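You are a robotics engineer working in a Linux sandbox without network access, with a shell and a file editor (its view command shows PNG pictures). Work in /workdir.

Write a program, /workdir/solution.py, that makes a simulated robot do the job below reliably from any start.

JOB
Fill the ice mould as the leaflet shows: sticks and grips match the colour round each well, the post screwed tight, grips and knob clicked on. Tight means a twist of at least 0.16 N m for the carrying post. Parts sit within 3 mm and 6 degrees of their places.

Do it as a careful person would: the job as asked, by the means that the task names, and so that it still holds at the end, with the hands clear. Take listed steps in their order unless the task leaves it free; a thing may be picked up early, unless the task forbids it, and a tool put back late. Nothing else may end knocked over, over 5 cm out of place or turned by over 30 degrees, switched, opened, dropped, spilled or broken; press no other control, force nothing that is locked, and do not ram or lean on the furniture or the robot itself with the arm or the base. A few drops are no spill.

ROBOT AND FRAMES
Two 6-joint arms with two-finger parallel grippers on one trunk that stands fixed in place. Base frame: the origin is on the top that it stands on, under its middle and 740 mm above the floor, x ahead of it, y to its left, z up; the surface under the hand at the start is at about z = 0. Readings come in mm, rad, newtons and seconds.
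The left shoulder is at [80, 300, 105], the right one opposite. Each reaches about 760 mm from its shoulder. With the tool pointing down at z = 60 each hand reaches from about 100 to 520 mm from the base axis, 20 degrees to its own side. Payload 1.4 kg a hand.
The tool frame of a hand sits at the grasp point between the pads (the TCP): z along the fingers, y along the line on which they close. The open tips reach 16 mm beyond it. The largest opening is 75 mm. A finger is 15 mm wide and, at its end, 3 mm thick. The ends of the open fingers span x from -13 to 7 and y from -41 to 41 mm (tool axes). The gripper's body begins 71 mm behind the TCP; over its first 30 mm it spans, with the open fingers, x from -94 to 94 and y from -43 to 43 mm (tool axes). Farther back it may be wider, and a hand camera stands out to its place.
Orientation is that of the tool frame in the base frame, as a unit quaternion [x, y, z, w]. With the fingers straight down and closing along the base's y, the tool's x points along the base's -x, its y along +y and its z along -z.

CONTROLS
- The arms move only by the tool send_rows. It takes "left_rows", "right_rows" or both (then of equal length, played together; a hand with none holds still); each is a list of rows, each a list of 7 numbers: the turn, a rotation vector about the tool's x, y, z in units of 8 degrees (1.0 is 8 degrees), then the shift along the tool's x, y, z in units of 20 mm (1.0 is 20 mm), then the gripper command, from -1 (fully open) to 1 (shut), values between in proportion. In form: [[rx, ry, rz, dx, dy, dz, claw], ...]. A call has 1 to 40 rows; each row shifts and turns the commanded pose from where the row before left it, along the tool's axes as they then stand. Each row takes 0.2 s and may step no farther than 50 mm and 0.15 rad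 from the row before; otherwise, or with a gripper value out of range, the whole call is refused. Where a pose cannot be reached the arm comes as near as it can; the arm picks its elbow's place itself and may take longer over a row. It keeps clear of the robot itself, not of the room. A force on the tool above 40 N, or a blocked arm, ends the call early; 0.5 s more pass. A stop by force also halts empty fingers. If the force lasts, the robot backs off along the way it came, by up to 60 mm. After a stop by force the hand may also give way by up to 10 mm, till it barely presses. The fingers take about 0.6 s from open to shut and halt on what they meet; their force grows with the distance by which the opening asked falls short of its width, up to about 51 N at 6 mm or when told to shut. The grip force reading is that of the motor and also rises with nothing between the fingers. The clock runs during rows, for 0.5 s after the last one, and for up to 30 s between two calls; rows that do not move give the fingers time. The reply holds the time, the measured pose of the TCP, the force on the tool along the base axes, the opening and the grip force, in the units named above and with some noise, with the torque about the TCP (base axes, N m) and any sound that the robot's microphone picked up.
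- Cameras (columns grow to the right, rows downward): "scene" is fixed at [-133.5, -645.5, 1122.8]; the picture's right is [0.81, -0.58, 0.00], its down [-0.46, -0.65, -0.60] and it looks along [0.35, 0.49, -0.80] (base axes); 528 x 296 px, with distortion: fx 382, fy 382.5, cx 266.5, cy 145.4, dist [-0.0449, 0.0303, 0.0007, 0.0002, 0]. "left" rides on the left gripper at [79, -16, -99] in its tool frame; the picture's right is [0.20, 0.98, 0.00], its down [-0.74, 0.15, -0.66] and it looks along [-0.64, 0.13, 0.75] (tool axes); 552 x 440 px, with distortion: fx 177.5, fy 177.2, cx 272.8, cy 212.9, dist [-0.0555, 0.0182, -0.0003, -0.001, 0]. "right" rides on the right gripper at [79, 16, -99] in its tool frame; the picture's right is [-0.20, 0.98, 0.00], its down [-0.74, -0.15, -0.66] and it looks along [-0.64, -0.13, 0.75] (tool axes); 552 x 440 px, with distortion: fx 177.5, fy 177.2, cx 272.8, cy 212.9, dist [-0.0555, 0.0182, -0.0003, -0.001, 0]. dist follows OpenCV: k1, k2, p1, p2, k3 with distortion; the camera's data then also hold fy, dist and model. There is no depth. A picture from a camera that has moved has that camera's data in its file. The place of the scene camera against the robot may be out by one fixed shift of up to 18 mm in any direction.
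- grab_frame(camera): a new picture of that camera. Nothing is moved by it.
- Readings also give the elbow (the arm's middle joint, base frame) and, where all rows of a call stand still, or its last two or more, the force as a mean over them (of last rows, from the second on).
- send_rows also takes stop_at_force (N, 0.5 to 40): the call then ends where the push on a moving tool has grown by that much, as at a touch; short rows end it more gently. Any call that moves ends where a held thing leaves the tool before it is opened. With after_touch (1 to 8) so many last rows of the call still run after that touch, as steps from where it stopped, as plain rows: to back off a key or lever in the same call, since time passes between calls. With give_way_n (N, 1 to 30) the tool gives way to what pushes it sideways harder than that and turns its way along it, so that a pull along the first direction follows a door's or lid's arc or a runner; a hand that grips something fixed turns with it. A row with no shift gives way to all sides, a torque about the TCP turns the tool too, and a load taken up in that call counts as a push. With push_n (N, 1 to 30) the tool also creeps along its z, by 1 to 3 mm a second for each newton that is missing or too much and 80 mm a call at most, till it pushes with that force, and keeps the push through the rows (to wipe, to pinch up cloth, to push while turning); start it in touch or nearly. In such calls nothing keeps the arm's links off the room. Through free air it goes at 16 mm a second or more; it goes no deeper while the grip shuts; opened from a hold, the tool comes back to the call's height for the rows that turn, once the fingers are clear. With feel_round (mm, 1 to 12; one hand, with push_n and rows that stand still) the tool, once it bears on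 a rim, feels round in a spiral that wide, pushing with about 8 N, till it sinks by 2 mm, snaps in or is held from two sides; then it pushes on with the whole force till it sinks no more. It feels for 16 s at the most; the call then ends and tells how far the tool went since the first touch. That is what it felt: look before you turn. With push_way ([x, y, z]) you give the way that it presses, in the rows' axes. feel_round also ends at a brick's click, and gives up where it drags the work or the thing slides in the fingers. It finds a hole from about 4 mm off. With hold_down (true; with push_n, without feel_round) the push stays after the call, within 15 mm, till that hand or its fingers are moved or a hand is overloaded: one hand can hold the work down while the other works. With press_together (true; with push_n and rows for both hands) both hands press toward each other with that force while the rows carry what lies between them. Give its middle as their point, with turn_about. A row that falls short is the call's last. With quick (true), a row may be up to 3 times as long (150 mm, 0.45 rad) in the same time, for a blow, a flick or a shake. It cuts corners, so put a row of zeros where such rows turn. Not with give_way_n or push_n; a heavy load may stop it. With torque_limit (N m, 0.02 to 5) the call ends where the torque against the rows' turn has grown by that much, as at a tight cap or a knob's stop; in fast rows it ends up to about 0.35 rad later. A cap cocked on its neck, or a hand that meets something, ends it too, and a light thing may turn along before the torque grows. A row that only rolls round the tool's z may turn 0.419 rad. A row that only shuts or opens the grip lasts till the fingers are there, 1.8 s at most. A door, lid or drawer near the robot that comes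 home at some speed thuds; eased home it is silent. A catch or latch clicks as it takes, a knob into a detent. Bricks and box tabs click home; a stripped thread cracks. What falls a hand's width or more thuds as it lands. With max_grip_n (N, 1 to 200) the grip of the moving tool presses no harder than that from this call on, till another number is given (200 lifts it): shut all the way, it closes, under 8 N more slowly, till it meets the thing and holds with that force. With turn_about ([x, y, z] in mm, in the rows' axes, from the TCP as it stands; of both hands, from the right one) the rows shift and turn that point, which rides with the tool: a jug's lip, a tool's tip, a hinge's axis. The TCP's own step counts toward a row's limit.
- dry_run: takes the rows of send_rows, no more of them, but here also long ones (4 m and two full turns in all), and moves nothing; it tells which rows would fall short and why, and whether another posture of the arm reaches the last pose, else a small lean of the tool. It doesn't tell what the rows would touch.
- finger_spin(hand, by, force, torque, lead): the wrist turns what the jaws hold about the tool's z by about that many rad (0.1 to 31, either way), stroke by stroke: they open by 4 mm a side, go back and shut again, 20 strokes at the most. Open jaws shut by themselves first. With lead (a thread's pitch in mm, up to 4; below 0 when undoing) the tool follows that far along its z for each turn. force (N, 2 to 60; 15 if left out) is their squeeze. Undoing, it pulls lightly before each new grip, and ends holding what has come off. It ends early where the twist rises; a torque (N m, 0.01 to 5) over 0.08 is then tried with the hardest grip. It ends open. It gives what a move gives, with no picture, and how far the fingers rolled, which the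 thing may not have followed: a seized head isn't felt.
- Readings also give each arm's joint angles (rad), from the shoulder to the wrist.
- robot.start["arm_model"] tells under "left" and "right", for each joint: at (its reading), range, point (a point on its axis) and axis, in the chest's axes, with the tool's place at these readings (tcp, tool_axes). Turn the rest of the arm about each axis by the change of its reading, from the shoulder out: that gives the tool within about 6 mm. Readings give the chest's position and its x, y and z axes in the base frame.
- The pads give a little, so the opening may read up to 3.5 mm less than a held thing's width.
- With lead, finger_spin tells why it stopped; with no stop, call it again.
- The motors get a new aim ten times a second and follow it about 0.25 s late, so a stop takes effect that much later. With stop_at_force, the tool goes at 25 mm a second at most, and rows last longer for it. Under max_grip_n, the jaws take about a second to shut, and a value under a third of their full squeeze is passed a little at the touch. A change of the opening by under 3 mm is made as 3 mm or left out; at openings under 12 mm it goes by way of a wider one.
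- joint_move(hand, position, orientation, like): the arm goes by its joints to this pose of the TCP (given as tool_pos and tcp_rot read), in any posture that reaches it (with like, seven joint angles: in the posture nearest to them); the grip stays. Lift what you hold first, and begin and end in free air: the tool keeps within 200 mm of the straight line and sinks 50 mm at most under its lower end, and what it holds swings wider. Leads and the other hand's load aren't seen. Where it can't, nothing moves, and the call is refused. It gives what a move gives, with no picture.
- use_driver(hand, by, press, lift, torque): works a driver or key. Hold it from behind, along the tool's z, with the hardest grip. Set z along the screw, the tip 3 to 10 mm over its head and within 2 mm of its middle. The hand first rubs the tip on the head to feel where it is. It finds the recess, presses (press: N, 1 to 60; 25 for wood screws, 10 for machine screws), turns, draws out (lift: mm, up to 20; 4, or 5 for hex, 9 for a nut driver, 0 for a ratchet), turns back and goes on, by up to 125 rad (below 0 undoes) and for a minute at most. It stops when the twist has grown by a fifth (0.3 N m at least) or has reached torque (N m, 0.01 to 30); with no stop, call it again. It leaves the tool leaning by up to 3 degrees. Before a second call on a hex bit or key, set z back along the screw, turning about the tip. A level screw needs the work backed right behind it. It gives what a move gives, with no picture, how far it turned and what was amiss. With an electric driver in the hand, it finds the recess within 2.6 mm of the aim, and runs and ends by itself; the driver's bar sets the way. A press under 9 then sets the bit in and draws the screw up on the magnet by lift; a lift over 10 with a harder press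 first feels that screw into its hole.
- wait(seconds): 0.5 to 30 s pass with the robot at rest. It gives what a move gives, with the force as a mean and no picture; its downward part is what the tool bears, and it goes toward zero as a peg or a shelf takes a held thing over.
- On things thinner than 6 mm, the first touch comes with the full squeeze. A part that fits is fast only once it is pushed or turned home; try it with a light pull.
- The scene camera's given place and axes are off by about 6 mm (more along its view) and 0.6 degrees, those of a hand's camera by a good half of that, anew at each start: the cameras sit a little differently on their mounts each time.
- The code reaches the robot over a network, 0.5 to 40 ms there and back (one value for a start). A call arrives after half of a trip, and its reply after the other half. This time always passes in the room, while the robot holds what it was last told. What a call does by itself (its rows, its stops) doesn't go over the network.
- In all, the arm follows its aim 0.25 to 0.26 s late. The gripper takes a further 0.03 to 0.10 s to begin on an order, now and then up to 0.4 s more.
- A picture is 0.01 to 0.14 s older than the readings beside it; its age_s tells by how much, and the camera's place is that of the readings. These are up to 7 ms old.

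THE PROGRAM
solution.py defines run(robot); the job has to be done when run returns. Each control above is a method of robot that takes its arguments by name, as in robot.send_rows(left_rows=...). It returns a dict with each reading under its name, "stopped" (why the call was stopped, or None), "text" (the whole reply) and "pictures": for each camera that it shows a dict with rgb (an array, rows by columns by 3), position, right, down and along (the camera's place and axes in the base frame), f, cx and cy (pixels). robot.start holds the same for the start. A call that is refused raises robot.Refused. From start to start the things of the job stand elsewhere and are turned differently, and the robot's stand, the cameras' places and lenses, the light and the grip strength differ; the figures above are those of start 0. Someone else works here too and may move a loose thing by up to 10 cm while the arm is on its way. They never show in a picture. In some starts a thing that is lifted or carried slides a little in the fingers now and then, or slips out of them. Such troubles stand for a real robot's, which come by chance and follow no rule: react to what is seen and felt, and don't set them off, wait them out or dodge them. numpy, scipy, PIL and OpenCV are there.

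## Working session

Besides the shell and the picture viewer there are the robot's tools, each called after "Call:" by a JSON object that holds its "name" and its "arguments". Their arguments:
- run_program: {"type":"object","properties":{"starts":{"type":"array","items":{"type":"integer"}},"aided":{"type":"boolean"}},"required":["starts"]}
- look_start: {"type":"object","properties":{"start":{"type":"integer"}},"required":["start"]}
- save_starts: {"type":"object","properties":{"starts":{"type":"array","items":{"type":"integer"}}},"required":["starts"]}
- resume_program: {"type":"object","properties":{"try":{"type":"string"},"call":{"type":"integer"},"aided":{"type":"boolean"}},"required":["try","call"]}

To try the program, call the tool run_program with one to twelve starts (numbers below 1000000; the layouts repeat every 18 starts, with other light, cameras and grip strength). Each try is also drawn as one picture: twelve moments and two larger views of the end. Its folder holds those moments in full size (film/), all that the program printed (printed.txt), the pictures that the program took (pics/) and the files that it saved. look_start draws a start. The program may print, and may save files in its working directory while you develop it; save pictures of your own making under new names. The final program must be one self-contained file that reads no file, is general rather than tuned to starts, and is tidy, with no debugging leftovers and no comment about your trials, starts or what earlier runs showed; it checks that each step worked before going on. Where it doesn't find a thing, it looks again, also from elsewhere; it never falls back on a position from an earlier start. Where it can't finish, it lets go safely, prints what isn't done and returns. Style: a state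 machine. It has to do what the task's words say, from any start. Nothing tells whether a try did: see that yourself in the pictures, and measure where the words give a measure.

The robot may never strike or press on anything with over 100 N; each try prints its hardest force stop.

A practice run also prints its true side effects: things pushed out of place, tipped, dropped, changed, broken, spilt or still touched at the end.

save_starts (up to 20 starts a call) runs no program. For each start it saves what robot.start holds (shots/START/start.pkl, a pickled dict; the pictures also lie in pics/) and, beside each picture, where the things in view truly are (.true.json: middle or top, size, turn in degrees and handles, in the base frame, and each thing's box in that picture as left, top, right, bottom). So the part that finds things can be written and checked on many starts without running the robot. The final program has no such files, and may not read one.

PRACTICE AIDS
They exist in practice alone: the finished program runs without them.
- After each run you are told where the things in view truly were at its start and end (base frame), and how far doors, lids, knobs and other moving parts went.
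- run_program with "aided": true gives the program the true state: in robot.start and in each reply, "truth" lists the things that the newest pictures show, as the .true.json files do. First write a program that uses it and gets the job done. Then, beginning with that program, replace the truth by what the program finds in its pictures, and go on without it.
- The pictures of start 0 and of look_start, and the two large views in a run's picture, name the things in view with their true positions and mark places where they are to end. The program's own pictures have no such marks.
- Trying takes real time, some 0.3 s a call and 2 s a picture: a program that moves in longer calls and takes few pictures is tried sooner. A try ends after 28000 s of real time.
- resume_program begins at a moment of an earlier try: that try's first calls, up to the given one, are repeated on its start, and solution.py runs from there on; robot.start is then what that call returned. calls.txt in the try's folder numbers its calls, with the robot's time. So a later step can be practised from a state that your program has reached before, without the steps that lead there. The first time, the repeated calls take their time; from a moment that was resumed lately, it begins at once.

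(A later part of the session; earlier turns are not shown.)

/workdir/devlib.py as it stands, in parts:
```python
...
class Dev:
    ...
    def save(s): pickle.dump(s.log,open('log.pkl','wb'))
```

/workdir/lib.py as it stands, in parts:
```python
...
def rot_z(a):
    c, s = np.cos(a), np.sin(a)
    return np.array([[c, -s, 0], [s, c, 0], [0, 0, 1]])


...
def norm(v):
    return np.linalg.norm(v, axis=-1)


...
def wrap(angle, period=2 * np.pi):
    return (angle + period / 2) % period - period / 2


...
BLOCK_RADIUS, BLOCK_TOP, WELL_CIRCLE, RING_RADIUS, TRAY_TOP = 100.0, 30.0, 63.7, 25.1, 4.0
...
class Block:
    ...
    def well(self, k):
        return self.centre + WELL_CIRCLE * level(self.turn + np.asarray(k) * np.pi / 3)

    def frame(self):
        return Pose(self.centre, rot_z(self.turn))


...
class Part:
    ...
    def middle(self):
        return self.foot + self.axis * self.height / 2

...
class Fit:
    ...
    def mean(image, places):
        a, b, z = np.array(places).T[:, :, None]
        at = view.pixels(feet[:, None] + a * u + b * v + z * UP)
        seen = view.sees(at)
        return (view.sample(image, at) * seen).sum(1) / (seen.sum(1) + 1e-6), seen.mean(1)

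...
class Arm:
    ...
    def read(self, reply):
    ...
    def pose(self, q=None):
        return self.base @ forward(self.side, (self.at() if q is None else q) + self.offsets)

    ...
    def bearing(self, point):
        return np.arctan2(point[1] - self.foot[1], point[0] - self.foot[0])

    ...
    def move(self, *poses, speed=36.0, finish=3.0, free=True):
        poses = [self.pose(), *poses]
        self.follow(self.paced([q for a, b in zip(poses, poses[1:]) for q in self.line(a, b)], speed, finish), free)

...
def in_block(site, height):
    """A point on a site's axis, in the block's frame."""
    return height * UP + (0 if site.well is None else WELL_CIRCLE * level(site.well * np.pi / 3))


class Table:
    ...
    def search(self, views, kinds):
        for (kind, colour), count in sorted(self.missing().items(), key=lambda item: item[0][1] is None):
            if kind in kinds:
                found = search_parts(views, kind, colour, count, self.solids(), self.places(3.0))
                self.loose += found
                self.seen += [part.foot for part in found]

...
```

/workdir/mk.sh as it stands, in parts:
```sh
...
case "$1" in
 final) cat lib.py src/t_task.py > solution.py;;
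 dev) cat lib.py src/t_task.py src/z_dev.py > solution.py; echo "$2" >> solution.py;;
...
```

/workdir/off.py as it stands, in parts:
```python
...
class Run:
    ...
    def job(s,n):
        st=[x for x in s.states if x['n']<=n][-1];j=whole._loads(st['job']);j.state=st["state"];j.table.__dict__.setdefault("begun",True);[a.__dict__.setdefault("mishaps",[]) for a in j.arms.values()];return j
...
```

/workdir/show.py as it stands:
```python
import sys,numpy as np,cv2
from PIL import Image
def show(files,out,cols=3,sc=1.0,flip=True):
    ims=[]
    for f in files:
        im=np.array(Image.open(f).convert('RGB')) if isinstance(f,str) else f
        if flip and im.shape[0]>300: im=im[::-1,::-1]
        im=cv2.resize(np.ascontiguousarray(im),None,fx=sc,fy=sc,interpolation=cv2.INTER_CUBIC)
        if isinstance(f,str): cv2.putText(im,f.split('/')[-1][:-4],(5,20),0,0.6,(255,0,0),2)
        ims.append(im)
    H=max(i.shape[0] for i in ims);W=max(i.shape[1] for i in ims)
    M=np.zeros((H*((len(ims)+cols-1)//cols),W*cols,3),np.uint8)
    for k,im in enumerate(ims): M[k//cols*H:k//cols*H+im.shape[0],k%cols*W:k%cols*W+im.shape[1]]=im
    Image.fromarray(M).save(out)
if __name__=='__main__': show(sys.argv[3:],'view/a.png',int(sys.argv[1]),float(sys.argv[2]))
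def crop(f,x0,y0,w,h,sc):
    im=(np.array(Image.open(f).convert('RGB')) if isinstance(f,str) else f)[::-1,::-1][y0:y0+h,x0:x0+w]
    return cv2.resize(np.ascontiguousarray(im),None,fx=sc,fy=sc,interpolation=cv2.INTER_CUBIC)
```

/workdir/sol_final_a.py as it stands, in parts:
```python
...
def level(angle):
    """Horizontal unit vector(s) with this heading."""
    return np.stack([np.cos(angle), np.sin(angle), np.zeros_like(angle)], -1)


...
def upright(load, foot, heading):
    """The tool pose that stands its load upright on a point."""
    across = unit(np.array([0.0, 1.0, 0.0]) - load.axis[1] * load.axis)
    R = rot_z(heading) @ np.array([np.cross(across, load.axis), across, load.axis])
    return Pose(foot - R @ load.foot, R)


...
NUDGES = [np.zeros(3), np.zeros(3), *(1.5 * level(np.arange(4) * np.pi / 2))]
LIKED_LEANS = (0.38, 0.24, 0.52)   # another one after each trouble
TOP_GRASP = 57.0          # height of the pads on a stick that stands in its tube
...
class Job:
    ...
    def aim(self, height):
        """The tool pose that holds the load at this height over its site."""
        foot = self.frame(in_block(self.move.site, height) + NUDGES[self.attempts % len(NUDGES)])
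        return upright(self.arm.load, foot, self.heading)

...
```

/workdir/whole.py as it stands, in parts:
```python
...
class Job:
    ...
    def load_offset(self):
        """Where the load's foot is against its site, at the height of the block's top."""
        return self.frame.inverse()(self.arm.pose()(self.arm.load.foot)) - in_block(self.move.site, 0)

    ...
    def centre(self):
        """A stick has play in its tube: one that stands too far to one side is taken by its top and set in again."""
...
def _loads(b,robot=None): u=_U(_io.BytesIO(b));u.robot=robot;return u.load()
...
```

```bash
cd /workdir && export OMP_NUM_THREADS=1 && time python3 q_end.py 038 039 040; cat src/z_dev.py | sed -n 1,129p | cut -c1-220
```

```text
180
stick first sd [0.95 0.78] [1.12 1.55 1.91 2.14 2.57] over 2.7: 0
tube first sd [0.5  0.49] [0.66 0.82 1.04 1.37 1.97] over 2.7: 0
stick end sd [0.95 0.81] [1.14 1.54 1.96 2.38 3.23] over 2.7: 2
tube end sd [0.46 0.46] [0.51 0.78 1.07 1.2  1.4 ] over 2.7: 0
first stick-tube [(0.0, 36), (1.0, 70), (1.4, 44), (2.0, 10), (2.2, 18), (2.8, 2)]
end stick-tube [(0.0, 35), (1.0, 70), (1.4, 45), (2.0, 12), (2.2, 17), (2.8, 1)]
tilts Counter({0.0: 180}) Counter({0.0: 180})
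corr [np.float64(0.74), np.float64(0.69)] change sd [0.68 0.62]
well centred first 101 end [0.88 1.23 1.7  1.98 2.63]


# ---- dev only
import pickle as _pickle, time as _time, io as _io, glob as _glob, sys as _sys
np.set_printoptions(precision=2,suppress=True,linewidth=200)
_CFG=dict(stop=None,resume=None,patch=None)
class _P(_pickle.Pickler):
    def persistent_id(s,o):
        if isinstance(o,_Rec): return ('robot',)
        if isinstance(o,type) and globals().get(o.__name__) is o and o.__name__ in('Job','Arm','Table','Pose','Part','Block','Site','Move','View','State','Lying'): return ('cls',o.__name__)
        if isinstance(o,np.ndarray) and o.ndim==3 and o.size>1e5: return ('none',)
        if isinstance(o,np.ndarray) and o.ndim==2 and o.size>1e5: return ('mask',np.packbits(o>.5).tobytes(),o.shape)
class _U(_pickle.Unpickler):
    robot=None
    def persistent_load(s,i):
        if i[0]=='mask': return np.unpackbits(np.frombuffer(i[1],np.uint8))[:i[2][0]*i[2][1]].reshape(i[2]).astype(np.float32)
        return s.robot if i[0]=='robot' else None if i[0]=='none' else globals()[i[1]]
def _dumps(o): b=_io.BytesIO();_P(b).dump(o);return b.getvalue()
def _loads(b,robot=None): u=_U(_io.BytesIO(b));u.robot=robot;return u.load()
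class _Rec:
    def __init__(s,robot):
        s._r=robot;s.start=robot.start;s.Refused=robot.Refused;s.f=open('rec.pkl','wb');s.n=0;s.dt=[];_pickle.dump(('start',{},robot.start),s.f);s.truth=robot.start.get('truth');s.t=0;s.last=None
    def note(s,tag,**kw): _pickle.dump(('note',tag,dict(kw,n=s.n)),s.f);s.f.flush()
    def __getattr__(s,name):
        fn=getattr(s._r,name)
        def call(**kw):
            t=_time.time();r=fn(**kw);s.dt.append((name,_time.time()-t,r.get('time')));s.n+=1;_pickle.dump((name,kw,r),s.f);s.f.flush();s.t=r.get('time') or s.t
            if r.get('truth'): s.truth=r['truth']
            ex=[l for l in r.get('text','').split('\n') if l and not l.startswith(('left_','right_','chest','time','taken','head')) and 'joints allow' not in l]
            if name!='dry_run' and (ex or r.get('stopped')): print('   #%d %s:'%(s.n,name),r.get('stopped'),ex)
            return r
        return call
def _true(job,kind,near):
    """things of a kind near a point, in my block frame (z from the table)"""
    T=job.robot.truth or [];b=[t for t in T if 'block' in t['name']]
    if b: job.robot.tb=b[0]
    b=job.robot.__dict__.get('tb')
    if not b or job.table.block is None: return None
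    B=job.table.block;tb=Block(*b['centre'][:2],B.turn+wrap(np.radians(b['yaw']+120)-B.turn,np.pi/3));G=B.frame()@tb.frame().inverse()
    L=[(G(np.array([*t['centre'][:2],t['foot_top_z'][0]],float)),t['tilt'],t['name']) for t in T if kind in t['name']]
    return min(L,key=lambda l:norm(l[0]-near)) if L else None
def _instrument():
    if 'Job' not in globals(): return
    look=Arm.look
    def _look(s):
        v=look(s);s.robot.note('look',data=_dumps(dict(side=s.side,pose=v.pose,tool=s.pose(),mount=s.mount,load=s.load,q=s.q,play=s.play,gap=s.gap)));return v
    Arm.look=_look
    follow=Arm.follow
    def _follow(s,path,free=True):
        follow(s,path,free);g=s.pose(path[-1]);p=s.pose()
        if not free or norm(p.p-g.p)>4: print('      #%d follow%s err'%(s.robot.n,'' if free else '*'),p.p-g.p,'rot %.0f'%(1000*norm(rotvec(p.R@g.R.T))),'F',s.force,'T',s.torque,'gap',s.gap)
    Arm.follow=_follow
    rock=Arm.rock
    def _rock(s,*a): print('      ROCK',s.load.kind);rock(s,*a)
    Arm.rock=_rock
    press=Arm.press
    def _press(s,q,f): press(s,q,f);print('      #%d press'%s.robot.n,f[-1],s.pose().p-s.pose(q).p,'F',s.force,'T',s.torque,s.sounds)
    Arm.press=_press
    jaws=Arm.jaws
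    def _jaws(s,*a): p=s.pose().p;jaws(s,*a);print('      #%d jaws'%s.robot.n,a,'gap',s.gap,'moved',s.pose().p-p,'F',s.force,'T',s.torque)
    Arm.jaws=_jaws
    cal=Arm.calibrate
    def _cal(s,si,f):
        r=cal(s,si,f);print('      cal',len(si),'misfit %.2f'%r[1],r[0].centre,'%.1f'%np.degrees(r[0].turn),s.offsets*1000,s.base(s.foot)[2].round(1));return r
    Arm.calibrate=_cal
    init=Fit.__init__
    def _init(s,view,part,*a,**k):
        init(s,view,part,*a,**k);fr=_sys._getframe(1);who=fr.f_code.co_name
        while who in('refit','seek'): fr=fr.f_back;who=fr.f_code.co_name
        if who=='fit_seated': fr=fr.f_back;who=fr.f_code.co_name
        if who in('pick','check','centre') or who=='review' and s.agreed<.5 and s.shown>.5: print('      fit[%s] %s shown %.2f agreed %.2f moved'%(who,part,s.shown,s.agreed),s.part.foot-part.foot)
    Fit.__init__=_init
    global fit_load
    fl=fit_load
    def fit_load(v,tool,load,so,settle,knocked):
        r=fl(v,tool,load,so,settle,knocked);d=r.foot-load.foot
        if norm(d)>0: print('      load moved along %.1f across %.1f y %.1f pivot %.1f'%(d@load.axis,d@np.cross([0,1,0],load.axis),d[1],np.degrees(np.cross(load.axis,r.axis)[1])))
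        return r
    sf=Table.search_fallen
    def _sf(s,v): r=sf(s,v);print('      search_fallen %.2f'%r[0],r[1] and (str(r[1]),r[1].middle(),r[1].axis));return r
    Table.search_fallen=_sf
    sight=Job.sight
    def _sight(s,**k):
        b=s.table.block;v=sight(s,**k);t=''
        if s.arm.load and s.move.site:
            f=s.arm.pose()(s.arm.load.foot);tr=_true(s,s.arm.load.kind,f);t='offset %s'%s.load_offset()+(' true-seen %s tilt %s'%(tr[0]-f,tr[1]) if tr else '')
        print('      #%d sight dblock'%s.robot.n,s.frame.p-b.centre,'tilt',(1000*s.frame.R[:2,2]).round(),t);return v
    Job.sight=_sight
    def wrapstate(st):
        fn=getattr(Job,st.name.lower())
        def f(s,*a):
            r=s.robot
            if _sys._getframe(1).f_code.co_name=='run':
                r.note('state',state=st.name,job=_dumps(s));m=s.move;x=''
                if st is State.PICK: x='%s %s at %s -> %s merit %.0f lean %.0f'%(m.side,m.part,m.part.foot,m.site or m.spot,m.merit,np.degrees(np.arccos(-m.grasp.R[2,2])))
                if st is not State.CHOOSE: print('#%d t=%.0f %s'%(r.n,r.t,st.name),x)
                if _CFG['stop'] and _CFG['stop'](s,st): return None
            o=fn(s,*a)
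            if st is State.SURVEY:
                for p in s.table.loose: print('     ',p,p.foot)
            if st is State.FIND_FALLEN: p=s.table.loose[-1];print('      fallen',p,p.middle(),p.axis,_true(s,p.kind,p.foot))
            if st is State.PICK: print('      load',s.arm.load.foot,s.arm.load.axis)
            if st is State.CHECK:
                p=s.table.seated(s.move.site or POST).moved(s.frame);tr=_true(s,p.kind,p.foot)
                if tr: print('      TRUE',tr[2],tr[0]-p.foot,'z',tr[0][2],'tilt',tr[1])
            return o
        setattr(Job,st.name.lower(),f)
    for st in State: wrapstate(st)
def _resumed(rec):
    name,n=_CFG['resume'];f=open(sorted(_glob.glob('/workdir/runs/%s*/rec.pkl'%name))[0],'rb');got=None
    while True:
        try: x=_pickle.load(f)
        except Exception: break
        if x[:2]==('note','state') and x[2]['n']==n and got is None: got=x[2]
    job=_loads(got['job'],rec);rec.n=n;st=State[got['state']]
    job.table.__dict__.setdefault('begun',True)
    for a in job.arms.values(): a.__dict__.setdefault('mishaps',[])
    for k,v in dict(spot=job.move.part.foot if job.move.part else None,unchecked=None,views=[],patience=job.troubles+3).items(): job.__dict__.setdefault(k,v)
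    if _CFG['patch']: st=_CFG['patch'](job) or st
    job.run(st)
_run=globals().get('run')
def run(robot):
    import traceback
    t=_time.time();rec=_Rec(robot);out=_sys.stdout;_sys.stdout=open('log.txt','w',buffering=1);_instrument()
    try: _resumed(rec) if _CFG['resume'] else _run(rec)
    except Exception: traceback.print_exc(file=_sys.stdout)
    finally:
        _sys.stdout=out;L=open('log.txt').read().split('\n');print('\n'.join([l[:150] for l in L if re.match(r'[A-Z_]+: |Not done|The mould|\w*Error',l)][-12:]))
        print('real %.0f s, cpu %.0f s, %d calls, sim %.0f s'%(_time.time()-t,_time.process_time(),rec.n,rec.t))
real	0m5.663s
user	0m3.073s
sys	0m2.264s
```

```bash
cd /workdir && export OMP_NUM_THREADS=1 && cat > q_shift.py <<'E'
"""q_shift.py RUNPREFIX..: at which call the stick under a grip moves"""
from off import *
import os
ev=[]
for d in sorted(sum((glob.glob('runs/%s*'%p) for p in sys.argv[1:]),[])):
    R=Run(os.path.basename(d));L=open(d+'/log.txt').read().split('\n')
    rocks=set()
    for i,l in enumerate(L):
        if 'ROCK' in l:
            m=re.search(r'#(\d+)',L[i+1]);rocks.add(int(m.group(1)))
    st=R.states;cur=None
    for a,b in zip(st,st[1:]):
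        if a['state'] in('ALIGN','LOWER','CLICK','RELEASE','CHECK'):
            j=whole._loads(a['job']);site=j.move.site
            if not site or site.kind!='grip': continue
            for n in range(a['n']+1,b['n']+1):
                T0,T1=R.calls[n-1][2].get('truth'),R.calls[n][2].get('truth')
                if not T0 or not T1: continue
                bl=[t for t in T1 if 'block' in t['name']]
                if not bl: continue
                B=j.table.block;tb=Block(*bl[0]['centre'][:2],B.turn+wrap(np.radians(bl[0]['yaw']+120)-B.turn,np.pi/3));w=tb.well(site.well)[:2]
                f=lambda T,k:min([np.array(t['centre'][:2])-w for t in T if k in t['name']] or [np.array([99,99])],key=norm)
                s0,s1=f(T0,'stick'),f(T1,'stick')
                if norm(s0)>9 or norm(s1)>9: continue
                tag='ROCK' if n in rocks else a['state']+':'+R.calls[n][0]
                ev.append((d[5:],site.well,n,tag,s0,s1,j.arm.side))
import collections
C=collections.defaultdict(list)
for e in ev: C[e[3]].append(norm(e[5]-e[4]))
for k,v in C.items(): v=np.array(v);print(k,len(v),'moved',(v>0).sum(),'>1.5',(v>1.5).sum(),'max',v.max().round(1))
for e in ev:
    if norm(e[5]-e[4])>1.5: print(*e)
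pickle.dump(ev,open('/tmp/ev.pkl','wb'))
E
python3 q_shift.py 039 040
```

```text
ALIGN:grab_frame 327 moved 0 >1.5 0 max 0.0
ALIGN:send_rows 209 moved 0 >1.5 0 max 0.0
LOWER:send_rows 128 moved 82 >1.5 24 max 5.8
LOWER:grab_frame 185 moved 3 >1.5 0 max 1.0
CLICK:send_rows 217 moved 68 >1.5 0 max 1.4
RELEASE:send_rows 216 moved 28 >1.5 0 max 1.4
CHECK:grab_frame 108 moved 0 >1.5 0 max 0.0
ROCK 70 moved 53 >1.5 16 max 3.2
039_start66 0 528 ROCK [0.75 1.92] [ 0.75 -0.08] right
039_start67 5 521 LOWER:send_rows [-0.18 -1.46] [ 1.82 -0.46] right
039_start67 4 571 LOWER:send_rows [-0.45 -0.54] [1.55 0.46] right
039_start67 3 602 LOWER:send_rows [-1.27  0.92] [-0.27 -2.08] right
039_start67 3 610 ROCK [ 1.73 -0.08] [ 0.73 -2.08] right
039_start68 0 512 LOWER:send_rows [ 0.29 -1.88] [ 2.29 -0.88] right
039_start68 5 536 LOWER:send_rows [-0.6  -0.19] [ 1.4  -1.19] right
039_start68 5 538 ROCK [ 1.4  -1.19] [-0.6  -0.19] right
039_start68 4 583 LOWER:send_rows [-0.89 -1.31] [ 2.11 -0.31] right
039_start68 3 629 LOWER:send_rows [-0.29 -1.12] [ 1.71 -0.12] right
039_start68 3 631 ROCK [ 1.71 -0.12] [-0.29 -1.12] right
039_start70 1 489 ROCK [ 0.76 -0.31] [-0.24 -2.31] right
039_start71 3 562 LOWER:send_rows [-0.94  0.14] [1.06 1.14] right
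039_start72 4 585 LOWER:send_rows [ 0.53 -1.56] [2.53 0.44] right
039_start73 5 790 ROCK [1.47 0.44] [-0.53  0.44] right
039_start73 2 815 LOWER:send_rows [-1.47 -0.44] [0.53 1.56] right
039_start73 2 817 ROCK [0.53 1.56] [-1.47 -0.44] right
039_start74 0 624 LOWER:send_rows [ 0.75 -0.08] [ 2.75 -0.08] right
039_start74 5 678 LOWER:send_rows [-0.44 -0.46] [ 2.56 -0.46] right
039_start74 5 680 ROCK [ 2.56 -0.46] [ 0.56 -1.46] right
039_start75 0 504 LOWER:send_rows [-0.19  1.09] [1.81 2.09] right
039_start77 2 560 LOWER:send_rows [-0.8  -0.22] [1.2  0.78] right
039_start77 2 562 ROCK [1.2  0.78] [-0.8  -1.22] right
039_start77 4 584 ROCK [ 0.87 -0.92] [-0.13 -2.92] right
040_start79 5 676 LOWER:send_rows [ 0.56 -0.46] [ 2.56 -0.46] right
040_start80 1 594 ROCK [1.4  1.19] [-0.6  -0.81] right
040_start80 3 717 ROCK [0.71 1.12] [-1.29 -0.88] right
040_start81 0 541 LOWER:send_rows [-1.17  0.15] [0.83 1.15] right
040_start81 0 543 ROCK [0.83 1.15] [-1.17  0.15] right
040_start81 5 614 LOWER:send_rows [-0.17 -0.15] [1.83 0.85] right
040_start81 5 616 ROCK [1.83 0.85] [-0.17 -1.15] right
040_start81 3 700 LOWER:send_rows [-1.83  0.85] [1.17 3.85] right
040_start81 3 706 LOWER:send_rows [1.17 3.85] [-1.83 -1.15] right
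040_start82 1 531 LOWER:send_rows [ 0.24 -0.23] [2.24 0.77] right
040_start82 4 665 LOWER:send_rows [-0.24 -0.77] [0.76 1.23] right
040_start83 1 556 LOWER:send_rows [-1.53 -0.44] [-0.53  2.56] right
040_start83 0 619 LOWER:send_rows [-0.19  0.91] [ 1.81 -0.09] right
040_start83 3 643 LOWER:send_rows [ 0.19 -0.91] [2.19 0.09] right
040_start83 3 645 ROCK [2.19 0.09] [-0.81 -0.91] right
040_start83 4 691 ROCK [ 2.53 -0.56] [ 0.53 -1.56] right
```

```bash
cd /workdir && export OMP_NUM_THREADS=1 && cat > q_shift2.py <<'E'
from off import *
import os
def trace(name,well,n0,n1):
    R=Run(name);print(name,well)
    for n in range(n0,n1+1):
        T=R.calls[n][2].get('truth')
        if not T or R.calls[n][0]!='send_rows': continue
        j=R.job(n-1);B=j.table.block;bl=[t for t in T if 'block' in t['name']][0]
        tb=Block(*bl['centre'][:2],B.turn+wrap(np.radians(bl['yaw']+120)-B.turn,np.pi/3));w=tb.well(well)[:2]
        s=''
        for k in('tube','stick','grip'):
            t=min([t for t in T if k in t['name']],key=lambda t:norm(np.array(t['centre'][:2])-w))
            s+=' | %s %s z%s t%s'%(k,(np.array(t['centre'][:2])-w).round(1),t['foot_top_z'],t['tilt'])
        print(' ',n,j.state,'h%.0f'%np.degrees(j.heading),s)
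if __name__=='__main__':
  trace('039_start68',5,534,545);trace('039_start74',0,622,632);trace('039_start77',4,580,590);trace('040_start81',3,698,714);trace('039_start67',3,600,616)
E
python3 q_shift2.py; python3 - <<'E'
from off import *
R=Run('039_start68');print(R.calls[536][2]['truth'][:3]);print([t for t in R.calls[536][2]['truth'] if 'grip' in t['name']][:1])
E
```

```text
039_start68 5
  534 ALIGN h3  | tube [-0.6 -1.2] z[10.0, 60.0] t0 | stick [-0.6 -0.2] z[14.0, 74.0] t0 | grip [-120.6 -252.2] z[4.0, 53.0] t0
  536 LOWER h3  | tube [ 1.4 -1.2] z[10.0, 62.0] t4 | stick [ 1.4 -1.2] z[15.0, 76.0] t3 | grip [-120.6 -252.2] z[4.0, 53.0] t0
  538 LOWER h3  | tube [ 0.4 -0.2] z[10.0, 60.0] t0 | stick [-0.6 -0.2] z[14.0, 74.0] t0 | grip [-120.6 -252.2] z[4.0, 53.0] t0
  540 CLICK h3  | tube [-0.6 -0.2] z[9.0, 60.0] t0 | stick [-0.6 -0.2] z[14.0, 74.0] t0 | grip [-120.6 -252.2] z[4.0, 53.0] t0
  541 CLICK h3  | tube [-0.6 -0.2] z[10.0, 60.0] t0 | stick [-0.6 -0.2] z[14.0, 74.0] t0 | grip [-120.6 -252.2] z[4.0, 53.0] t0
  542 RELEASE h3  | tube [ 0.4 -0.2] z[10.0, 60.0] t0 | stick [-0.6 -0.2] z[14.0, 74.0] t0 | grip [-120.6 -252.2] z[4.0, 53.0] t0
  543 RELEASE h3  | tube [ 0.4 -0.2] z[10.0, 60.0] t0 | stick [-0.6 -0.2] z[14.0, 74.0] t0 | grip [-120.6 -252.2] z[4.0, 53.0] t0
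039_start74 0
  622 ALIGN h28  | tube [-0.3 -0.1] z[10.0, 60.0] t0 | stick [ 0.7 -0.1] z[14.0, 74.0] t0 | grip [-151.3 -332.1] z[4.0, 53.0] t0
  624 LOWER h28  | tube [ 1.7 -0.1] z[9.0, 62.0] t4 | stick [ 2.7 -0.1] z[14.0, 76.0] t3 | grip [-151.3 -332.1] z[4.0, 53.0] t0
  626 LOWER h28  | tube [ 0.7 -1.1] z[10.0, 61.0] t1 | stick [ 1.7 -1.1] z[14.0, 75.0] t1 | grip [-151.3 -332.1] z[4.0, 53.0] t0
  628 CLICK h28  | tube [ 0.7 -1.1] z[9.0, 60.0] t1 | stick [ 1.7 -1.1] z[14.0, 74.0] t1 | grip [-151.3 -332.1] z[4.0, 53.0] t0
  629 CLICK h28  | tube [ 0.7 -1.1] z[10.0, 60.0] t1 | stick [ 1.7 -1.1] z[14.0, 74.0] t1 | grip [-151.3 -332.1] z[4.0, 53.0] t0
  630 RELEASE h28  | tube [ 0.7 -1.1] z[10.0, 60.0] t0 | stick [ 1.7 -1.1] z[14.0, 74.0] t0 | grip [-151.3 -332.1] z[4.0, 53.0] t0
  631 RELEASE h28  | tube [ 0.7 -1.1] z[10.0, 60.0] t0 | stick [ 1.7 -1.1] z[14.0, 74.0] t0 | grip [-151.3 -332.1] z[4.0, 53.0] t0
039_start77 4
  580 ALIGN h35  | tube [-1.1  0.1] z[10.0, 60.0] t0 | stick [ 0.9 -0.9] z[14.0, 74.0] t0 | grip [-1.1 -1.9] z[78.0, 127.0] t0
  582 LOWER h35  | tube [-0.1  0.1] z[10.0, 60.0] t0 | stick [ 0.9 -0.9] z[14.0, 74.0] t0 | grip [-1.1  0.1] z[58.0, 107.0] t1
  584 LOWER h35  | tube [-1.1 -0.9] z[10.0, 60.0] t0 | stick [-0.1 -2.9] z[14.0, 74.0] t0 | grip [-2.1 -0.9] z[52.0, 102.0] t0
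  586 CLICK h35  | tube [-1.1 -0.9] z[10.0, 60.0] t0 | stick [-0.1 -1.9] z[14.0, 74.0] t0 | grip [-1.1 -0.9] z[51.0, 100.0] t0
  587 CLICK h35  | tube [-1.1 -0.9] z[10.0, 60.0] t0 | stick [-0.1 -1.9] z[14.0, 74.0] t0 | grip [-1.1 -0.9] z[51.0, 100.0] t0
  588 RELEASE h35  | tube [-1.1 -0.9] z[10.0, 60.0] t0 | stick [-0.1 -1.9] z[14.0, 74.0] t0 | grip [-1.1 -0.9] z[51.0, 100.0] t0
  589 RELEASE h35  | tube [-1.1 -0.9] z[10.0, 60.0] t0 | stick [-0.1 -1.9] z[14.0, 74.0] t0 | grip [-1.1 -0.9] z[51.0, 100.0] t0
040_start81 3
  698 ALIGN h48  | tube [-0.8  0.8] z[10.0, 60.0] t0 | stick [-1.8  0.8] z[14.0, 74.0] t0 | grip [ 55.2 -32.2] z[51.0, 100.0] t0
  700 LOWER h48  | tube [0.2 1.8] z[9.0, 64.0] t6 | stick [1.2 3.8] z[13.0, 77.0] t11 | grip [ 55.2 -32.2] z[51.0, 100.0] t0
  702 LOWER h48  | tube [0.2 1.8] z[9.0, 64.0] t7 | stick [1.2 3.8] z[13.0, 77.0] t11 | grip [ 55.2 -32.2] z[51.0, 100.0] t0
  704 LOWER h48  | tube [0.2 1.8] z[9.0, 64.0] t6 | stick [1.2 3.8] z[13.0, 77.0] t11 | grip [ 55.2 -32.2] z[51.0, 100.0] t0
  706 LOWER h48  | tube [-0.8 -0.2] z[10.0, 60.0] t0 | stick [-1.8 -1.2] z[14.0, 74.0] t0 | grip [ 55.2 -32.2] z[51.0, 100.0] t0
  708 ALIGN h48  | tube [-0.8 -0.2] z[10.0, 60.0] t0 | stick [-1.8 -1.2] z[14.0, 74.0] t0 | grip [ 55.2 -32.2] z[51.0, 100.0] t0
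  710 ALIGN h48  | tube [-0.8 -0.2] z[10.0, 60.0] t0 | stick [-1.8 -1.2] z[14.0, 74.0] t0 | grip [ 55.2 -32.2] z[51.0, 100.0] t0
  712 LOWER h48  | tube [0.2 0.8] z[9.0, 62.0] t4 | stick [-0.8 -0.2] z[14.0, 76.0] t4 | grip [ 55.2 -32.2] z[51.0, 100.0] t0
  714 LOWER h48  | tube [0.2 0.8] z[10.0, 60.0] t0 | stick [-0.8 -0.2] z[14.0, 74.0] t0 | grip [ 55.2 -32.2] z[51.0, 100.0] t0
039_start67 3
  600 LOWER h51  | tube [-0.3  1.9] z[9.0, 63.0] t5 | stick [-1.3  0.9] z[14.0, 76.0] t5 | grip [ 52.7 -37.1] z[51.0, 100.0] t0
  602 LOWER h51  | tube [-0.3 -0.1] z[10.0, 60.0] t0 | stick [-0.3 -2.1] z[14.0, 74.0] t0 | grip [ 52.7 -37.1] z[51.0, 100.0] t0
  604 ALIGN h51  | tube [-0.3 -0.1] z[10.0, 60.0] t0 | stick [-0.3 -2.1] z[14.0, 74.0] t0 | grip [ 52.7 -37.1] z[51.0, 100.0] t0
  606 LOWER h51  | tube [0.7 0.9] z[10.0, 62.0] t3 | stick [ 0.7 -1.1] z[14.0, 76.0] t3 | grip [ 52.7 -37.1] z[51.0, 100.0] t0
  608 LOWER h51  | tube [0.7 0.9] z[9.0, 63.0] t5 | stick [ 1.7 -0.1] z[14.0, 77.0] t5 | grip [ 52.7 -37.1] z[51.0, 100.0] t0
  610 LOWER h51  | tube [ 0.7 -0.1] z[10.0, 60.0] t0 | stick [ 0.7 -2.1] z[14.0, 74.0] t0 | grip [ 52.7 -37.1] z[51.0, 100.0] t0
  612 LOWER h51  | tube [ 0.7 -0.1] z[10.0, 60.0] t0 | stick [ 0.7 -2.1] z[14.0, 74.0] t0 | grip [ 52.7 -37.1] z[51.0, 100.0] t0
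  614 ALIGN h51  | tube [ 0.7 -0.1] z[10.0, 60.0] t0 | stick [ 0.7 -2.1] z[14.0, 74.0] t0 | grip [ 52.7 -37.1] z[51.0, 100.0] t0
  616 ALIGN h51  | tube [ 0.7 -0.1] z[10.0, 60.0] t0 | stick [ 0.7 -2.1] z[14.0, 74.0] t0 | grip [ 52.7 -37.1] z[51.0, 100.0] t0
[{'name': 'freezer block', 'centre': [369.0, -148.0, 22.0], 'size': [200.0, 200.0, 44.0], 'yaw': -91.0, 'tilt': 0, 'foot_top_z': [0.0, 44.0]}, {'name': 'mould tube', 'centre': [425.0, -117.0, 35.0], 'size': [34.0, 34.0, 50.0], 'yaw': -160.0, 'tilt': 0, 'foot_top_z': [10.0, 60.0]}, {'name': 'cucumber stick', 'centre': [367.0, -213.0, 44.0], 'size': [23.0, 23.0, 60.0], 'yaw': -118.0, 'tilt': 0, 'foot_top_z': [14.0, 74.0]}]
[{'name': 'green grip', 'centre': [303.0, -433.0, 29.0], 'size': [42.0, 42.0, 49.0], 'yaw': -97.0, 'tilt': 0, 'foot_top_z': [4.0, 53.0]}]
```

```bash
cd /workdir && export OMP_NUM_THREADS=1 && cat > q_net.py <<'E'
"""q_net.py RUNPREFIX..: per well: stick offset before its grip, after it; headings; rocks"""
from off import *
import os
rows=[]
for d in sorted(sum((glob.glob('runs/%s*'%p) for p in sys.argv[1:]),[])):
    R=Run(os.path.basename(d));L=open(d+'/log.txt').read().split('\n')
    rocks=[int(re.search(r'#(\d+)',L[i+1]).group(1)) for i,l in enumerate(L) if 'ROCK' in l]
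    Tend=R.calls[max(R.calls)][2]['truth'];bl=[t for t in Tend if 'block' in t['name']][0]
    info={}
    for a,b in zip(R.states,R.states[1:]):
        if a['state'] in('LOWER',):
            j=whole._loads(a['job']);site=j.move.site
            if site.kind not in('grip','stick'): continue
            I=info.setdefault(site.well,dict(rocks=0,tries=0,srocks=0))
            nr=sum(a['n']<n<=b['n'] for n in rocks)
            if site.kind=='stick': I.update(hs=j.heading,sside=j.arm.side);I['srocks']=nr
            else:
                I.setdefault('n0',a['n']);I.update(hg=j.heading,gside=j.arm.side,turn=j.table.block.turn);I['rocks']+=nr;I['tries']+=1
    if len(info)<6 or not all('n0' in I for I in info.values()): continue
    turn=info[0]['turn'];tb=Block(*bl['centre'][:2],turn+wrap(np.radians(bl['yaw']+120)-turn,np.pi/3));W=tb.well(np.arange(6))[:,:2];W=tb.centre[:2]+(W-tb.centre[:2])*64/WELL_CIRCLE
    f=lambda T,k,w:min([np.array(t['centre'][:2])-w for t in T if k in t['name']] or [np.array([99,99])],key=norm)
    U=np.array([f(Tend,'tube',w) for w in W]);dd=np.clip(U[norm(U)<5].mean(0),-.5,.5)*.7
    for k,I in info.items():
        s0,s1=f(R.calls[I['n0']][2]['truth'],'stick',W[k])-dd,f(Tend,'stick',W[k])-dd
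        if norm(s0)<9 and norm(s1)<9: rows.append(dict(I,run=d[5:],well=k,s0=s0,s1=s1,u1=U[k]-dd))
pickle.dump(rows,open('/tmp/net.pkl','wb'))
fr=lambda v,h:(rot_z(-h)[:2,:2]@v)
def rep(l,X): X=np.array(X);print('%-34s n%3d mean %s sd %s p50/90/100 %s'%(l,len(X),X.mean(0),X.std(0),np.percentile(norm(X),[50,90,100]))) if len(X) else None
rep('before, base',[r['s0'] for r in rows]);rep('before, stick heading',[fr(r['s0'],r['hs']) for r in rows])
for l,c in(('no rock',lambda r:r['rocks']==0),('1 rock',lambda r:r['rocks']==1),('2+ rocks',lambda r:r['rocks']>1)):
    rep('change, grip heading, '+l,[fr(r['s1']-r['s0'],r['hg']) for r in rows if c(r)])
rep('end, base',[r['s1'] for r in rows])
import collections
B=collections.defaultdict(list)
for r in rows: B[r['run']].append(fr(r['s0'],r['hs']))
M=np.array([np.mean(v,0) for v in B.values()]);print('run means sd',M.std(0),'within',np.vstack([v-np.mean(v,0) for v in B.values()]).std(0))
E
python3 q_net.py 038 039 040; python3 q_net.py 039 040; cat q_cen.py | head -40
```

```text
before, base                       n180 mean [ 0.19 -0.05] sd [0.96 0.79] p50/90/100 [1.14 1.86 2.48]
before, stick heading              n180 mean [0.14 0.14] sd [0.93 0.82] p50/90/100 [1.14 1.86 2.48]
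change, grip heading, no rock      n 87 mean [-0.04 -0.22] sd [0.62 0.58] p50/90/100 [1.   1.41 2.24]
change, grip heading, 1 rock       n 87 mean [-0.02 -0.3 ] sd [0.78 0.66] p50/90/100 [1.   1.41 2.24]
change, grip heading, 2+ rocks     n  6 mean [-0.1  -0.61] sd [0.71 0.79] p50/90/100 [1.21 1.41 1.41]
end, base                          n180 mean [ 0.37 -0.28] sd [0.95 0.81] p50/90/100 [1.14 1.96 3.23]
run means sd [0.38 0.39] within [0.85 0.73]
before, base                       n108 mean [ 0.19 -0.04] sd [1.   0.82] p50/90/100 [1.24 1.88 2.48]
before, stick heading              n108 mean [0.16 0.15] sd [0.95 0.87] p50/90/100 [1.24 1.88 2.48]
change, grip heading, no rock      n 51 mean [-0.04 -0.27] sd [0.61 0.59] p50/90/100 [1.   1.41 2.24]
change, grip heading, 1 rock       n 51 mean [ 0.   -0.42] sd [0.82 0.67] p50/90/100 [1.   1.41 2.24]
change, grip heading, 2+ rocks     n  6 mean [-0.1  -0.61] sd [0.71 0.79] p50/90/100 [1.21 1.41 1.41]
end, base                          n108 mean [ 0.44 -0.32] sd [0.98 0.84] p50/90/100 [1.22 2.11 3.  ]
run means sd [0.41 0.38] within [0.86 0.78]
from off import *
import os
rows=[];E=[]
for d in sorted(sum((glob.glob('runs/%s*'%p) for p in sys.argv[1:]),[])):
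    R=Run(os.path.basename(d));st=R.states
    for i,s in enumerate(st[:-1]):
        if s['state']!='CENTRE': continue
        j=whole._loads(s['job']);n=max(k for k in R.looks if k<=s['n']);j.arm.view=R.view(n);f=j.fit_seated(j.move.site,standing(2,.05))
        o=rot_z(-j.heading)@(f.part.foot-j.table.seated(j.move.site).moved(j.frame).foot)
        prev=[x for x in st[:i] if x['state']=='RELEASE'][-1];jp=whole._loads(prev['job']);lo=rot_z(-jp.heading)@jp.frame.R@jp.load_offset()
        fresh=st[i-2]['state']=='RELEASE'
        rows.append([j.resets,fresh,*o[:2],*lo[:2],f.agreed,['CHOOSE','ALIGN','CHECK','RECOVER','RELEASE'].index(st[i+1]['state']),COLOURS.index(f.part.colour)])
        if st[i+1]['state']=='CHECK':
            j2=whole._loads(st[i+1]['job']);m=st[i+1]['n']-1;a=j2.arm
            q=np.delete(np.array(R.calls[m][2][a.side+'_joint angles']),2);print(d[9:],m,'pad-stick',rot_z(-j2.heading)@(a.pose(q)(PAD)-f.part.foot),R.calls[m][2][a.side+'_contact_force'])
x=np.array(rows);print(len(x),Counter(x[:,7]))
for l,m in(('first',(x[:,0]==0)&(x[:,1]==1)),('again',(x[:,0]>0)&(x[:,1]==1))):
    print(l,m.sum(),'seen',x[m,2:4].mean(0),x[m,2:4].std(0),'arm',x[m,4:6].mean(0),x[m,4:6].std(0),'seen-arm',(x[m,2:4]-x[m,4:6]).mean(0),(x[m,2:4]-x[m,4:6]).std(0))
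    for c in range(3): k=m&(x[:,8]==c);print('   ',COLOURS[c],k.sum(),(x[k,2:4]-x[k,4:6]).mean(0),(x[k,2:4]-x[k,4:6]).std(0))
print('agreed',np.percentile(x[:,6],[0,5,50]))
```

```bash
cd /workdir && export OMP_NUM_THREADS=1 && cat > q_play.py <<'E'
import pickle,glob,numpy as np,collections
C=collections.Counter();ex=[]
for d in sorted(glob.glob('runs/0[1-4]*')):
    try: f=open(d+'/rec.pkl','rb')
    except Exception: continue
    seen=set();last=None
    while True:
        try: x=pickle.load(f)
        except Exception: break
        if x[0] in('note','start'): continue
        T=x[2].get('truth')
        if not T: continue
        U=[t for t in T if 'tube' in t['name'] and t['foot_top_z']==[10.,60.] and t['tilt']==0]
        for s in T:
            if 'stick' in s['name'] and s['foot_top_z']==[14.,74.] and s['tilt']==0:
                for u in U:
                    v=np.subtract(s['centre'],u['centre'])[:2]
                    if np.hypot(*v)<8: seen.add((tuple(s['centre']),tuple(sorted(abs(v)))))
    for _,v in seen:
        C[v]+=1
        if np.hypot(*v)>2.7: ex.append((d[5:],_,v))
for k in sorted(C,key=lambda k:np.hypot(*k)): print([int(a) for a in k],round(np.hypot(*k),1),C[k])
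print(len(ex))
E
time python3 q_play.py
```

```text
[0, 0] 0.0 135
[0, 1] 1.0 344
[1, 1] 1.4 232
[0, 2] 2.0 94
[1, 2] 2.2 188
[2, 2] 2.8 54
[0, 3] 3.0 24
[1, 3] 3.2 35
[2, 3] 3.6 7
120
real	0m9.029s
user	0m3.145s
sys	0m2.057s
```

```bash
cd /workdir && python3 - <<'E'
import numpy as np,collections
from scipy.optimize import nnls
obs={(0,0):135,(0,1):344,(1,1):232,(0,2):94,(1,2):188,(2,2):54,(0,3):24,(1,3):35,(2,3):7,(0,4):0,(3,3):0,(1,4):0,(2,4):0}
g=np.random.default_rng(0);N=200000
def P(r):
    a=g.uniform(0,6.283,N);u=g.uniform(0,1,(N,2));v=np.sort(abs(np.floor(u+r*np.c_[np.cos(a),np.sin(a)])),1).astype(int)
    return np.array([((v[:,0]==k[0])&(v[:,1]==k[1])).mean() for k in obs])
y=np.array(list(obs.values()),float);w=1/np.sqrt(y+1)
for p in(2.0,2.25,2.4,2.5,2.6,2.75,3.0,3.25):
    rs=[r for r in(.2,.6,1,1.4,1.8,2.2) if r<p]+[p];A=np.array([P(r) for r in rs]).T;x,res=nnls(A*w[:,None],y*w)
    print(p,'chi2 %.1f'%res**2,x.round(0),(A@x)[5:].round(1))
E
```

```text
2.0 chi2 99.2 [147.   0. 499.   0.   0. 365.] [13.6  0.   0.   0.   0.   0.   0.   0. ]
2.25 chi2 29.7 [150.   0. 448. 123.   0.   0. 361.] [34.3 22.1 14.2  0.   0.   0.   0.   0. ]
2.4 chi2 9.0 [156.   0. 369. 233.  20.   0. 326.] [46.4 31.9 31.6  0.8  0.   0.   0.   0. ]
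2.5 chi2 7.4 [153.   0. 416. 112. 153.  27. 244.] [44.9 30.8 35.6  2.   0.   0.   0.   0. ]
2.6 chi2 5.8 [153.   0. 417. 116. 126. 119. 175.] [44.8 30.4 36.3  3.5  0.   0.   0.   0. ]
2.75 chi2 4.8 [153.   0. 396. 195.   0. 252. 112.] [43.9 30.7 35.6  5.5  0.   0.   0.   0. ]
3.0 chi2 8.1 [152.   0. 419. 161.   0. 305.  69.] [37.6 28.6 32.7  9.4  0.   0.1  0.   0. ]
3.25 chi2 22.1 [150.   0. 448. 117.   0. 342.  36.] [32.3 21.9 22.   9.   1.6  0.3  1.4  0. ]
```

```bash
cd /workdir && export OMP_NUM_THREADS=1 && cat > q_catch.py <<'E'
"""q_catch.py RUNPREFIX..: first lowering of each grip, in the hand's heading frame"""
from off import *
import os
rows=[]
for d in sorted(sum((glob.glob('runs/%s*'%p) for p in sys.argv[1:]),[])):
    R=Run(os.path.basename(d));done=set()
    for a,b in zip(R.states,R.states[1:]):
        if a['state']!='LOWER': continue
        j=whole._loads(a['job']);site=j.move.site
        if site.kind!='grip' or site.well in done: continue
        done.add(site.well);n=a['n'];arm=j.arm
        T0,T1=R.calls[n][2]['truth'],R.calls[n+1][2]['truth'];bl=[t for t in T0 if 'block' in t['name']]
        if not bl: continue
        bl=bl[0];B=j.table.block;tb=Block(*bl['centre'][:2],B.turn+wrap(np.radians(bl['yaw']+120)-B.turn,np.pi/3));w=tb.well(site.well)[:2]
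        H=rot_z(-j.heading)[:2,:2]
        f=lambda T,k:min([t for t in T if k in t['name']],key=lambda t:norm(np.array(t['centre'][:2])-w),default=None)
        xy=lambda t:H@(np.array(t['centre'][:2])-w) if t and norm(np.array(t['centre'][:2])-w)<9 else np.array([np.nan]*2)
        u0,u1,g0,g1=f(T0,'tube'),f(T1,'tube'),f(T0,'grip'),f(T1,'grip')
        o0=rot_z(-j.heading)@j.frame.R@j.load_offset()
        q=np.delete(np.array(R.calls[n+1][2][arm.side+'_joint angles']),2);p1=arm.pose(q-arm.backlash*arm.play)(arm.load.foot)
        o1=rot_z(-j.heading)@(p1-j.frame(in_block(site,0)))
        rows.append([*xy(u0),*xy(u1),u1['tilt'],*xy(g0),g0['tilt'] if g0 else -1,*xy(g1),g1['foot_top_z'][0] if g1 else -1,*o0,*o1,np.degrees(np.arccos(-arm.load.axis[2])),np.degrees(wrap(j.heading-arm.bearing(p1))),b['n']-n])
x=np.array(rows);np.save('/tmp/catch.npy',x);c=x[:,19]>2
print(len(x),'caught',c.mean())
def rep(l,X): X=X[~np.isnan(X).any(1)];print('%-34s n%3d mean %s sd %s'%(l,len(X),X.mean(0),X.std(0)))
for l,m in(('caught',c),('free',~c)):
    print(l);rep(' tube moved',x[m,2:4]-x[m,0:2]);rep(' tube tilt',x[m,4:5]);rep(' true grip above',x[m,5:7]);rep(' true grip - tube above',x[m,5:7]-x[m,0:2]);rep(' true grip low',x[m,8:10]);rep(' seen above',x[m,11:14]);rep(' arm low',x[m,14:17]);rep(' true-seen above',x[m,5:7]-x[m,11:13]);rep(' lean, turn',x[m,17:19])
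E
python3 q_catch.py 038 039 040
```

```text
180 caught 0.5055555555555555
caught
 tube moved                        n 91 mean [ 0.85 -0.23] sd [0.66 0.48]
 tube tilt                         n 91 mean [2.8] sd [1.94]
 true grip above                   n 18 mean [-1.4  -0.17] sd [0.68 0.88]
 true grip - tube above            n 18 mean [-1.33 -0.45] sd [0.7  0.85]
 true grip low                     n 18 mean [-0.79 -0.09] sd [1.51 0.66]
 seen above                        n 91 mean [-0.48  0.   48.53] sd [0.66 0.63 1.29]
 arm low                           n 91 mean [ 0.77  0.23 29.54] sd [1.31 1.1  0.93]
 true-seen above                   n 18 mean [-1.02 -0.11] sd [0.51 0.45]
 lean, turn                        n 91 mean [18.96 -0.11] sd [4.4 7.8]
free
 tube moved                        n 89 mean [-0.37 -0.12] sd [0.53 0.53]
 tube tilt                         n 89 mean [0.06] sd [0.23]
 true grip above                   n 13 mean [-1.03  0.2 ] sd [0.66 0.82]
 true grip - tube above            n 13 mean [-1.15  0.15] sd [0.86 0.83]
 true grip low                     n 13 mean [-0.74  0.07] sd [0.48 0.8 ]
 seen above                        n 89 mean [-0.28 -0.01 48.67] sd [0.68 0.62 1.48]
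 arm low                           n 89 mean [ 0.29  0.48 25.04] sd [0.54 1.03 4.31]
 true-seen above                   n 13 mean [-1.02 -0.02] sd [0.41 0.42]
 lean, turn                        n 89 mean [22.67 -0.69] sd [ 4.02 11.17]
```

```bash
cd /workdir && export OMP_NUM_THREADS=1 && cat > q_bias.py <<'E'
"""q_bias.py RUNPREFIX..: true less seen offset of the load over its site, in the hand's heading frame"""
from off import *
import os,collections
K=collections.defaultdict(list)
for d in sorted(sum((glob.glob('runs/%s*'%p) for p in sys.argv[1:]),[])):
    R=Run(os.path.basename(d));done=set()
    for a,b in zip(R.states,R.states[1:]):
        if a['state']!='LOWER': continue
        j=whole._loads(a['job']);site=j.move.site
        if site in done: continue
        done.add(site);n=a['n'];arm=j.arm
        T0=R.calls[n][2]['truth'];bl=[t for t in T0 if 'block' in t['name']]
        if not bl: continue
        bl=bl[0];B=j.table.block;tb=Block(*bl['centre'][:2],B.turn+wrap(np.radians(bl['yaw']+120)-B.turn,np.pi/3))
        w=tb.centre[:2]+(0 if site.well is None else (tb.well(site.well)-tb.centre)[:2]*64/WELL_CIRCLE)
        H=rot_z(-j.heading)
        g=min([t for t in T0 if site.kind in t['name']],key=lambda t:norm(np.array(t['centre'][:2])-w),default=None)
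        o0=H@j.frame.R@j.load_offset();caught=b['n']-n>{'grip':2,'stick':3,'tube':3,'knob':3,'post':3}[site.kind]
        ok=g and norm(np.array(g['centre'][:2])-w)<7
        t=H[:2,:2]@(np.array(g['centre'][:2])-w) if ok else [np.nan]*2
        m=H@(arm.pose()(arm.load.middle())-j.frame(in_block(site,0)))
        K[site.kind,arm.side].append([*t,(g['foot_top_z'][0]-30 if ok else np.nan),*o0,*m[:2],g['tilt'] if ok else np.nan,caught,np.degrees(np.arccos(-arm.load.axis[2])),np.cos(j.heading-j.table.block.turn-(site.well or 0)*np.pi/3)])
for k,v in sorted(K.items()):
    x=np.array(v);y=x[~np.isnan(x).any(1)]
    if len(y)<3: continue
    e=y[:,:3]-np.c_[y[:,6:8],y[:,5]]
    print(k,len(x),len(y),'caught %.2f'%x[:,9].mean(),'true-seen',e.mean(0),'sd',e.std(0),'seen',x[:,3:5].mean(0),'tilt %.1f'%y[:,8].mean(),'lean %.0f'%x[:,10].mean(),'corr lean/far',np.corrcoef(e[:,0],y[:,10])[0,1].round(2),np.corrcoef(e[:,0],y[:,11])[0,1].round(2))
E
python3 q_bias.py 038 039 040
```

```text
('grip', 'right') 180 31 caught 0.51 true-seen [-0.9   0.16 -0.5 ] sd [0.47 0.43 0.41] seen [-0.38 -0.  ] tilt 0.5 lean 21 corr lean/far -0.14 0.07
('knob', 'right') 30 30 caught 0.07 true-seen [ 0.01  0.06 -0.87] sd [0.81 0.41 0.52] seen [-0.62 -0.13] tilt 0.5 lean 24 corr lean/far 0.18 -0.2
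('post', 'right') 30 30 caught 0.07 true-seen [ 0.34  0.2  -1.25] sd [0.49 0.42 0.49] seen [0.15 0.11] tilt 0.5 lean 21 corr lean/far -0.15 -0.12
('stick', 'left') 176 176 caught 0.02 true-seen [-0.14  0.16 -0.59] sd [1.31 0.58 1.11] seen [-0.21 -0.11] tilt 1.0 lean 24 corr lean/far 0.21 0.05
('stick', 'right') 4 4 caught 0.00 true-seen [-0.47 -0.25 -0.09] sd [1.56 0.23 0.71] seen [-0.4   0.49] tilt 1.2 lean 30 corr lean/far -0.09 0.57
('tube', 'left') 165 165 caught 0.22 true-seen [ 0.33  0.04 -1.08] sd [0.69 0.59 0.5 ] seen [-0.16  0.04] tilt 0.5 lean 23 corr lean/far 0.3 -0.19
('tube', 'right') 15 15 caught 0.20 true-seen [ 0.41  0.28 -1.25] sd [0.46 0.73 0.32] seen [-0.1  -0.12] tilt 0.7 lean 18 corr lean/far -0.21 0.12
```

```bash
cd /workdir && python3 - <<'E'
def sub(f,a,b):
    s=open(f).read(); assert s.count(a)==1,(f,a); open(f,'w').write(s.replace(a,b))
sub('src/t_task.py',"""        foot = self.frame(in_block(self.move.site, height) + NUDGES[self.attempts % len(NUDGES)])
        return upright(self.arm.load, foot, self.heading)""",
"""        foot = self.frame(in_block(self.move.site, height) + NUDGES[self.attempts % len(NUDGES)])
        return upright(self.arm.load, foot + AIM_BEYOND.get(self.move.site.kind, 0.0) * level(self.heading), self.heading)""")
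sub('src/t_task.py',"""LIKED_LEANS =""","""AIM_BEYOND = {"grip": 1.1}   # a held grip looks this much farther from the camera than it is
LIKED_LEANS =""")
E
./mk.sh dev '_CFG["stop"]=lambda j,s:j.robot.t>1600 or j.troubles>12'; sed -n 1,14p src/t_task.py; df -h /workdir | tail -1
```

```text
# ---------------------------------------------------------------- the job

SIGHTINGS = 8             # pictures of the block that calibrate an arm
CLUTCH_GRIP = 12          # N: slips on the post before its thread can come to harm
TIGHT_TWIST = 0.25        # N m beyond the joints' friction; 0.16 are asked for
CLICK_FORCES = (20, 26, 32)
NUDGES = [np.zeros(3), np.zeros(3), *(1.5 * level(np.arange(4) * np.pi / 2))]
AIM_BEYOND = {"grip": 1.1}   # a held grip looks this much farther from the camera than it is
LIKED_LEANS = (0.38, 0.24, 0.52)   # another one after each trouble
TOP_GRASP = 57.0          # height of the pads on a stick that stands in its tube
MOST_TROUBLES = 25


class State(Enum):
/dev/vda        252G   32G   50G  39% /
```

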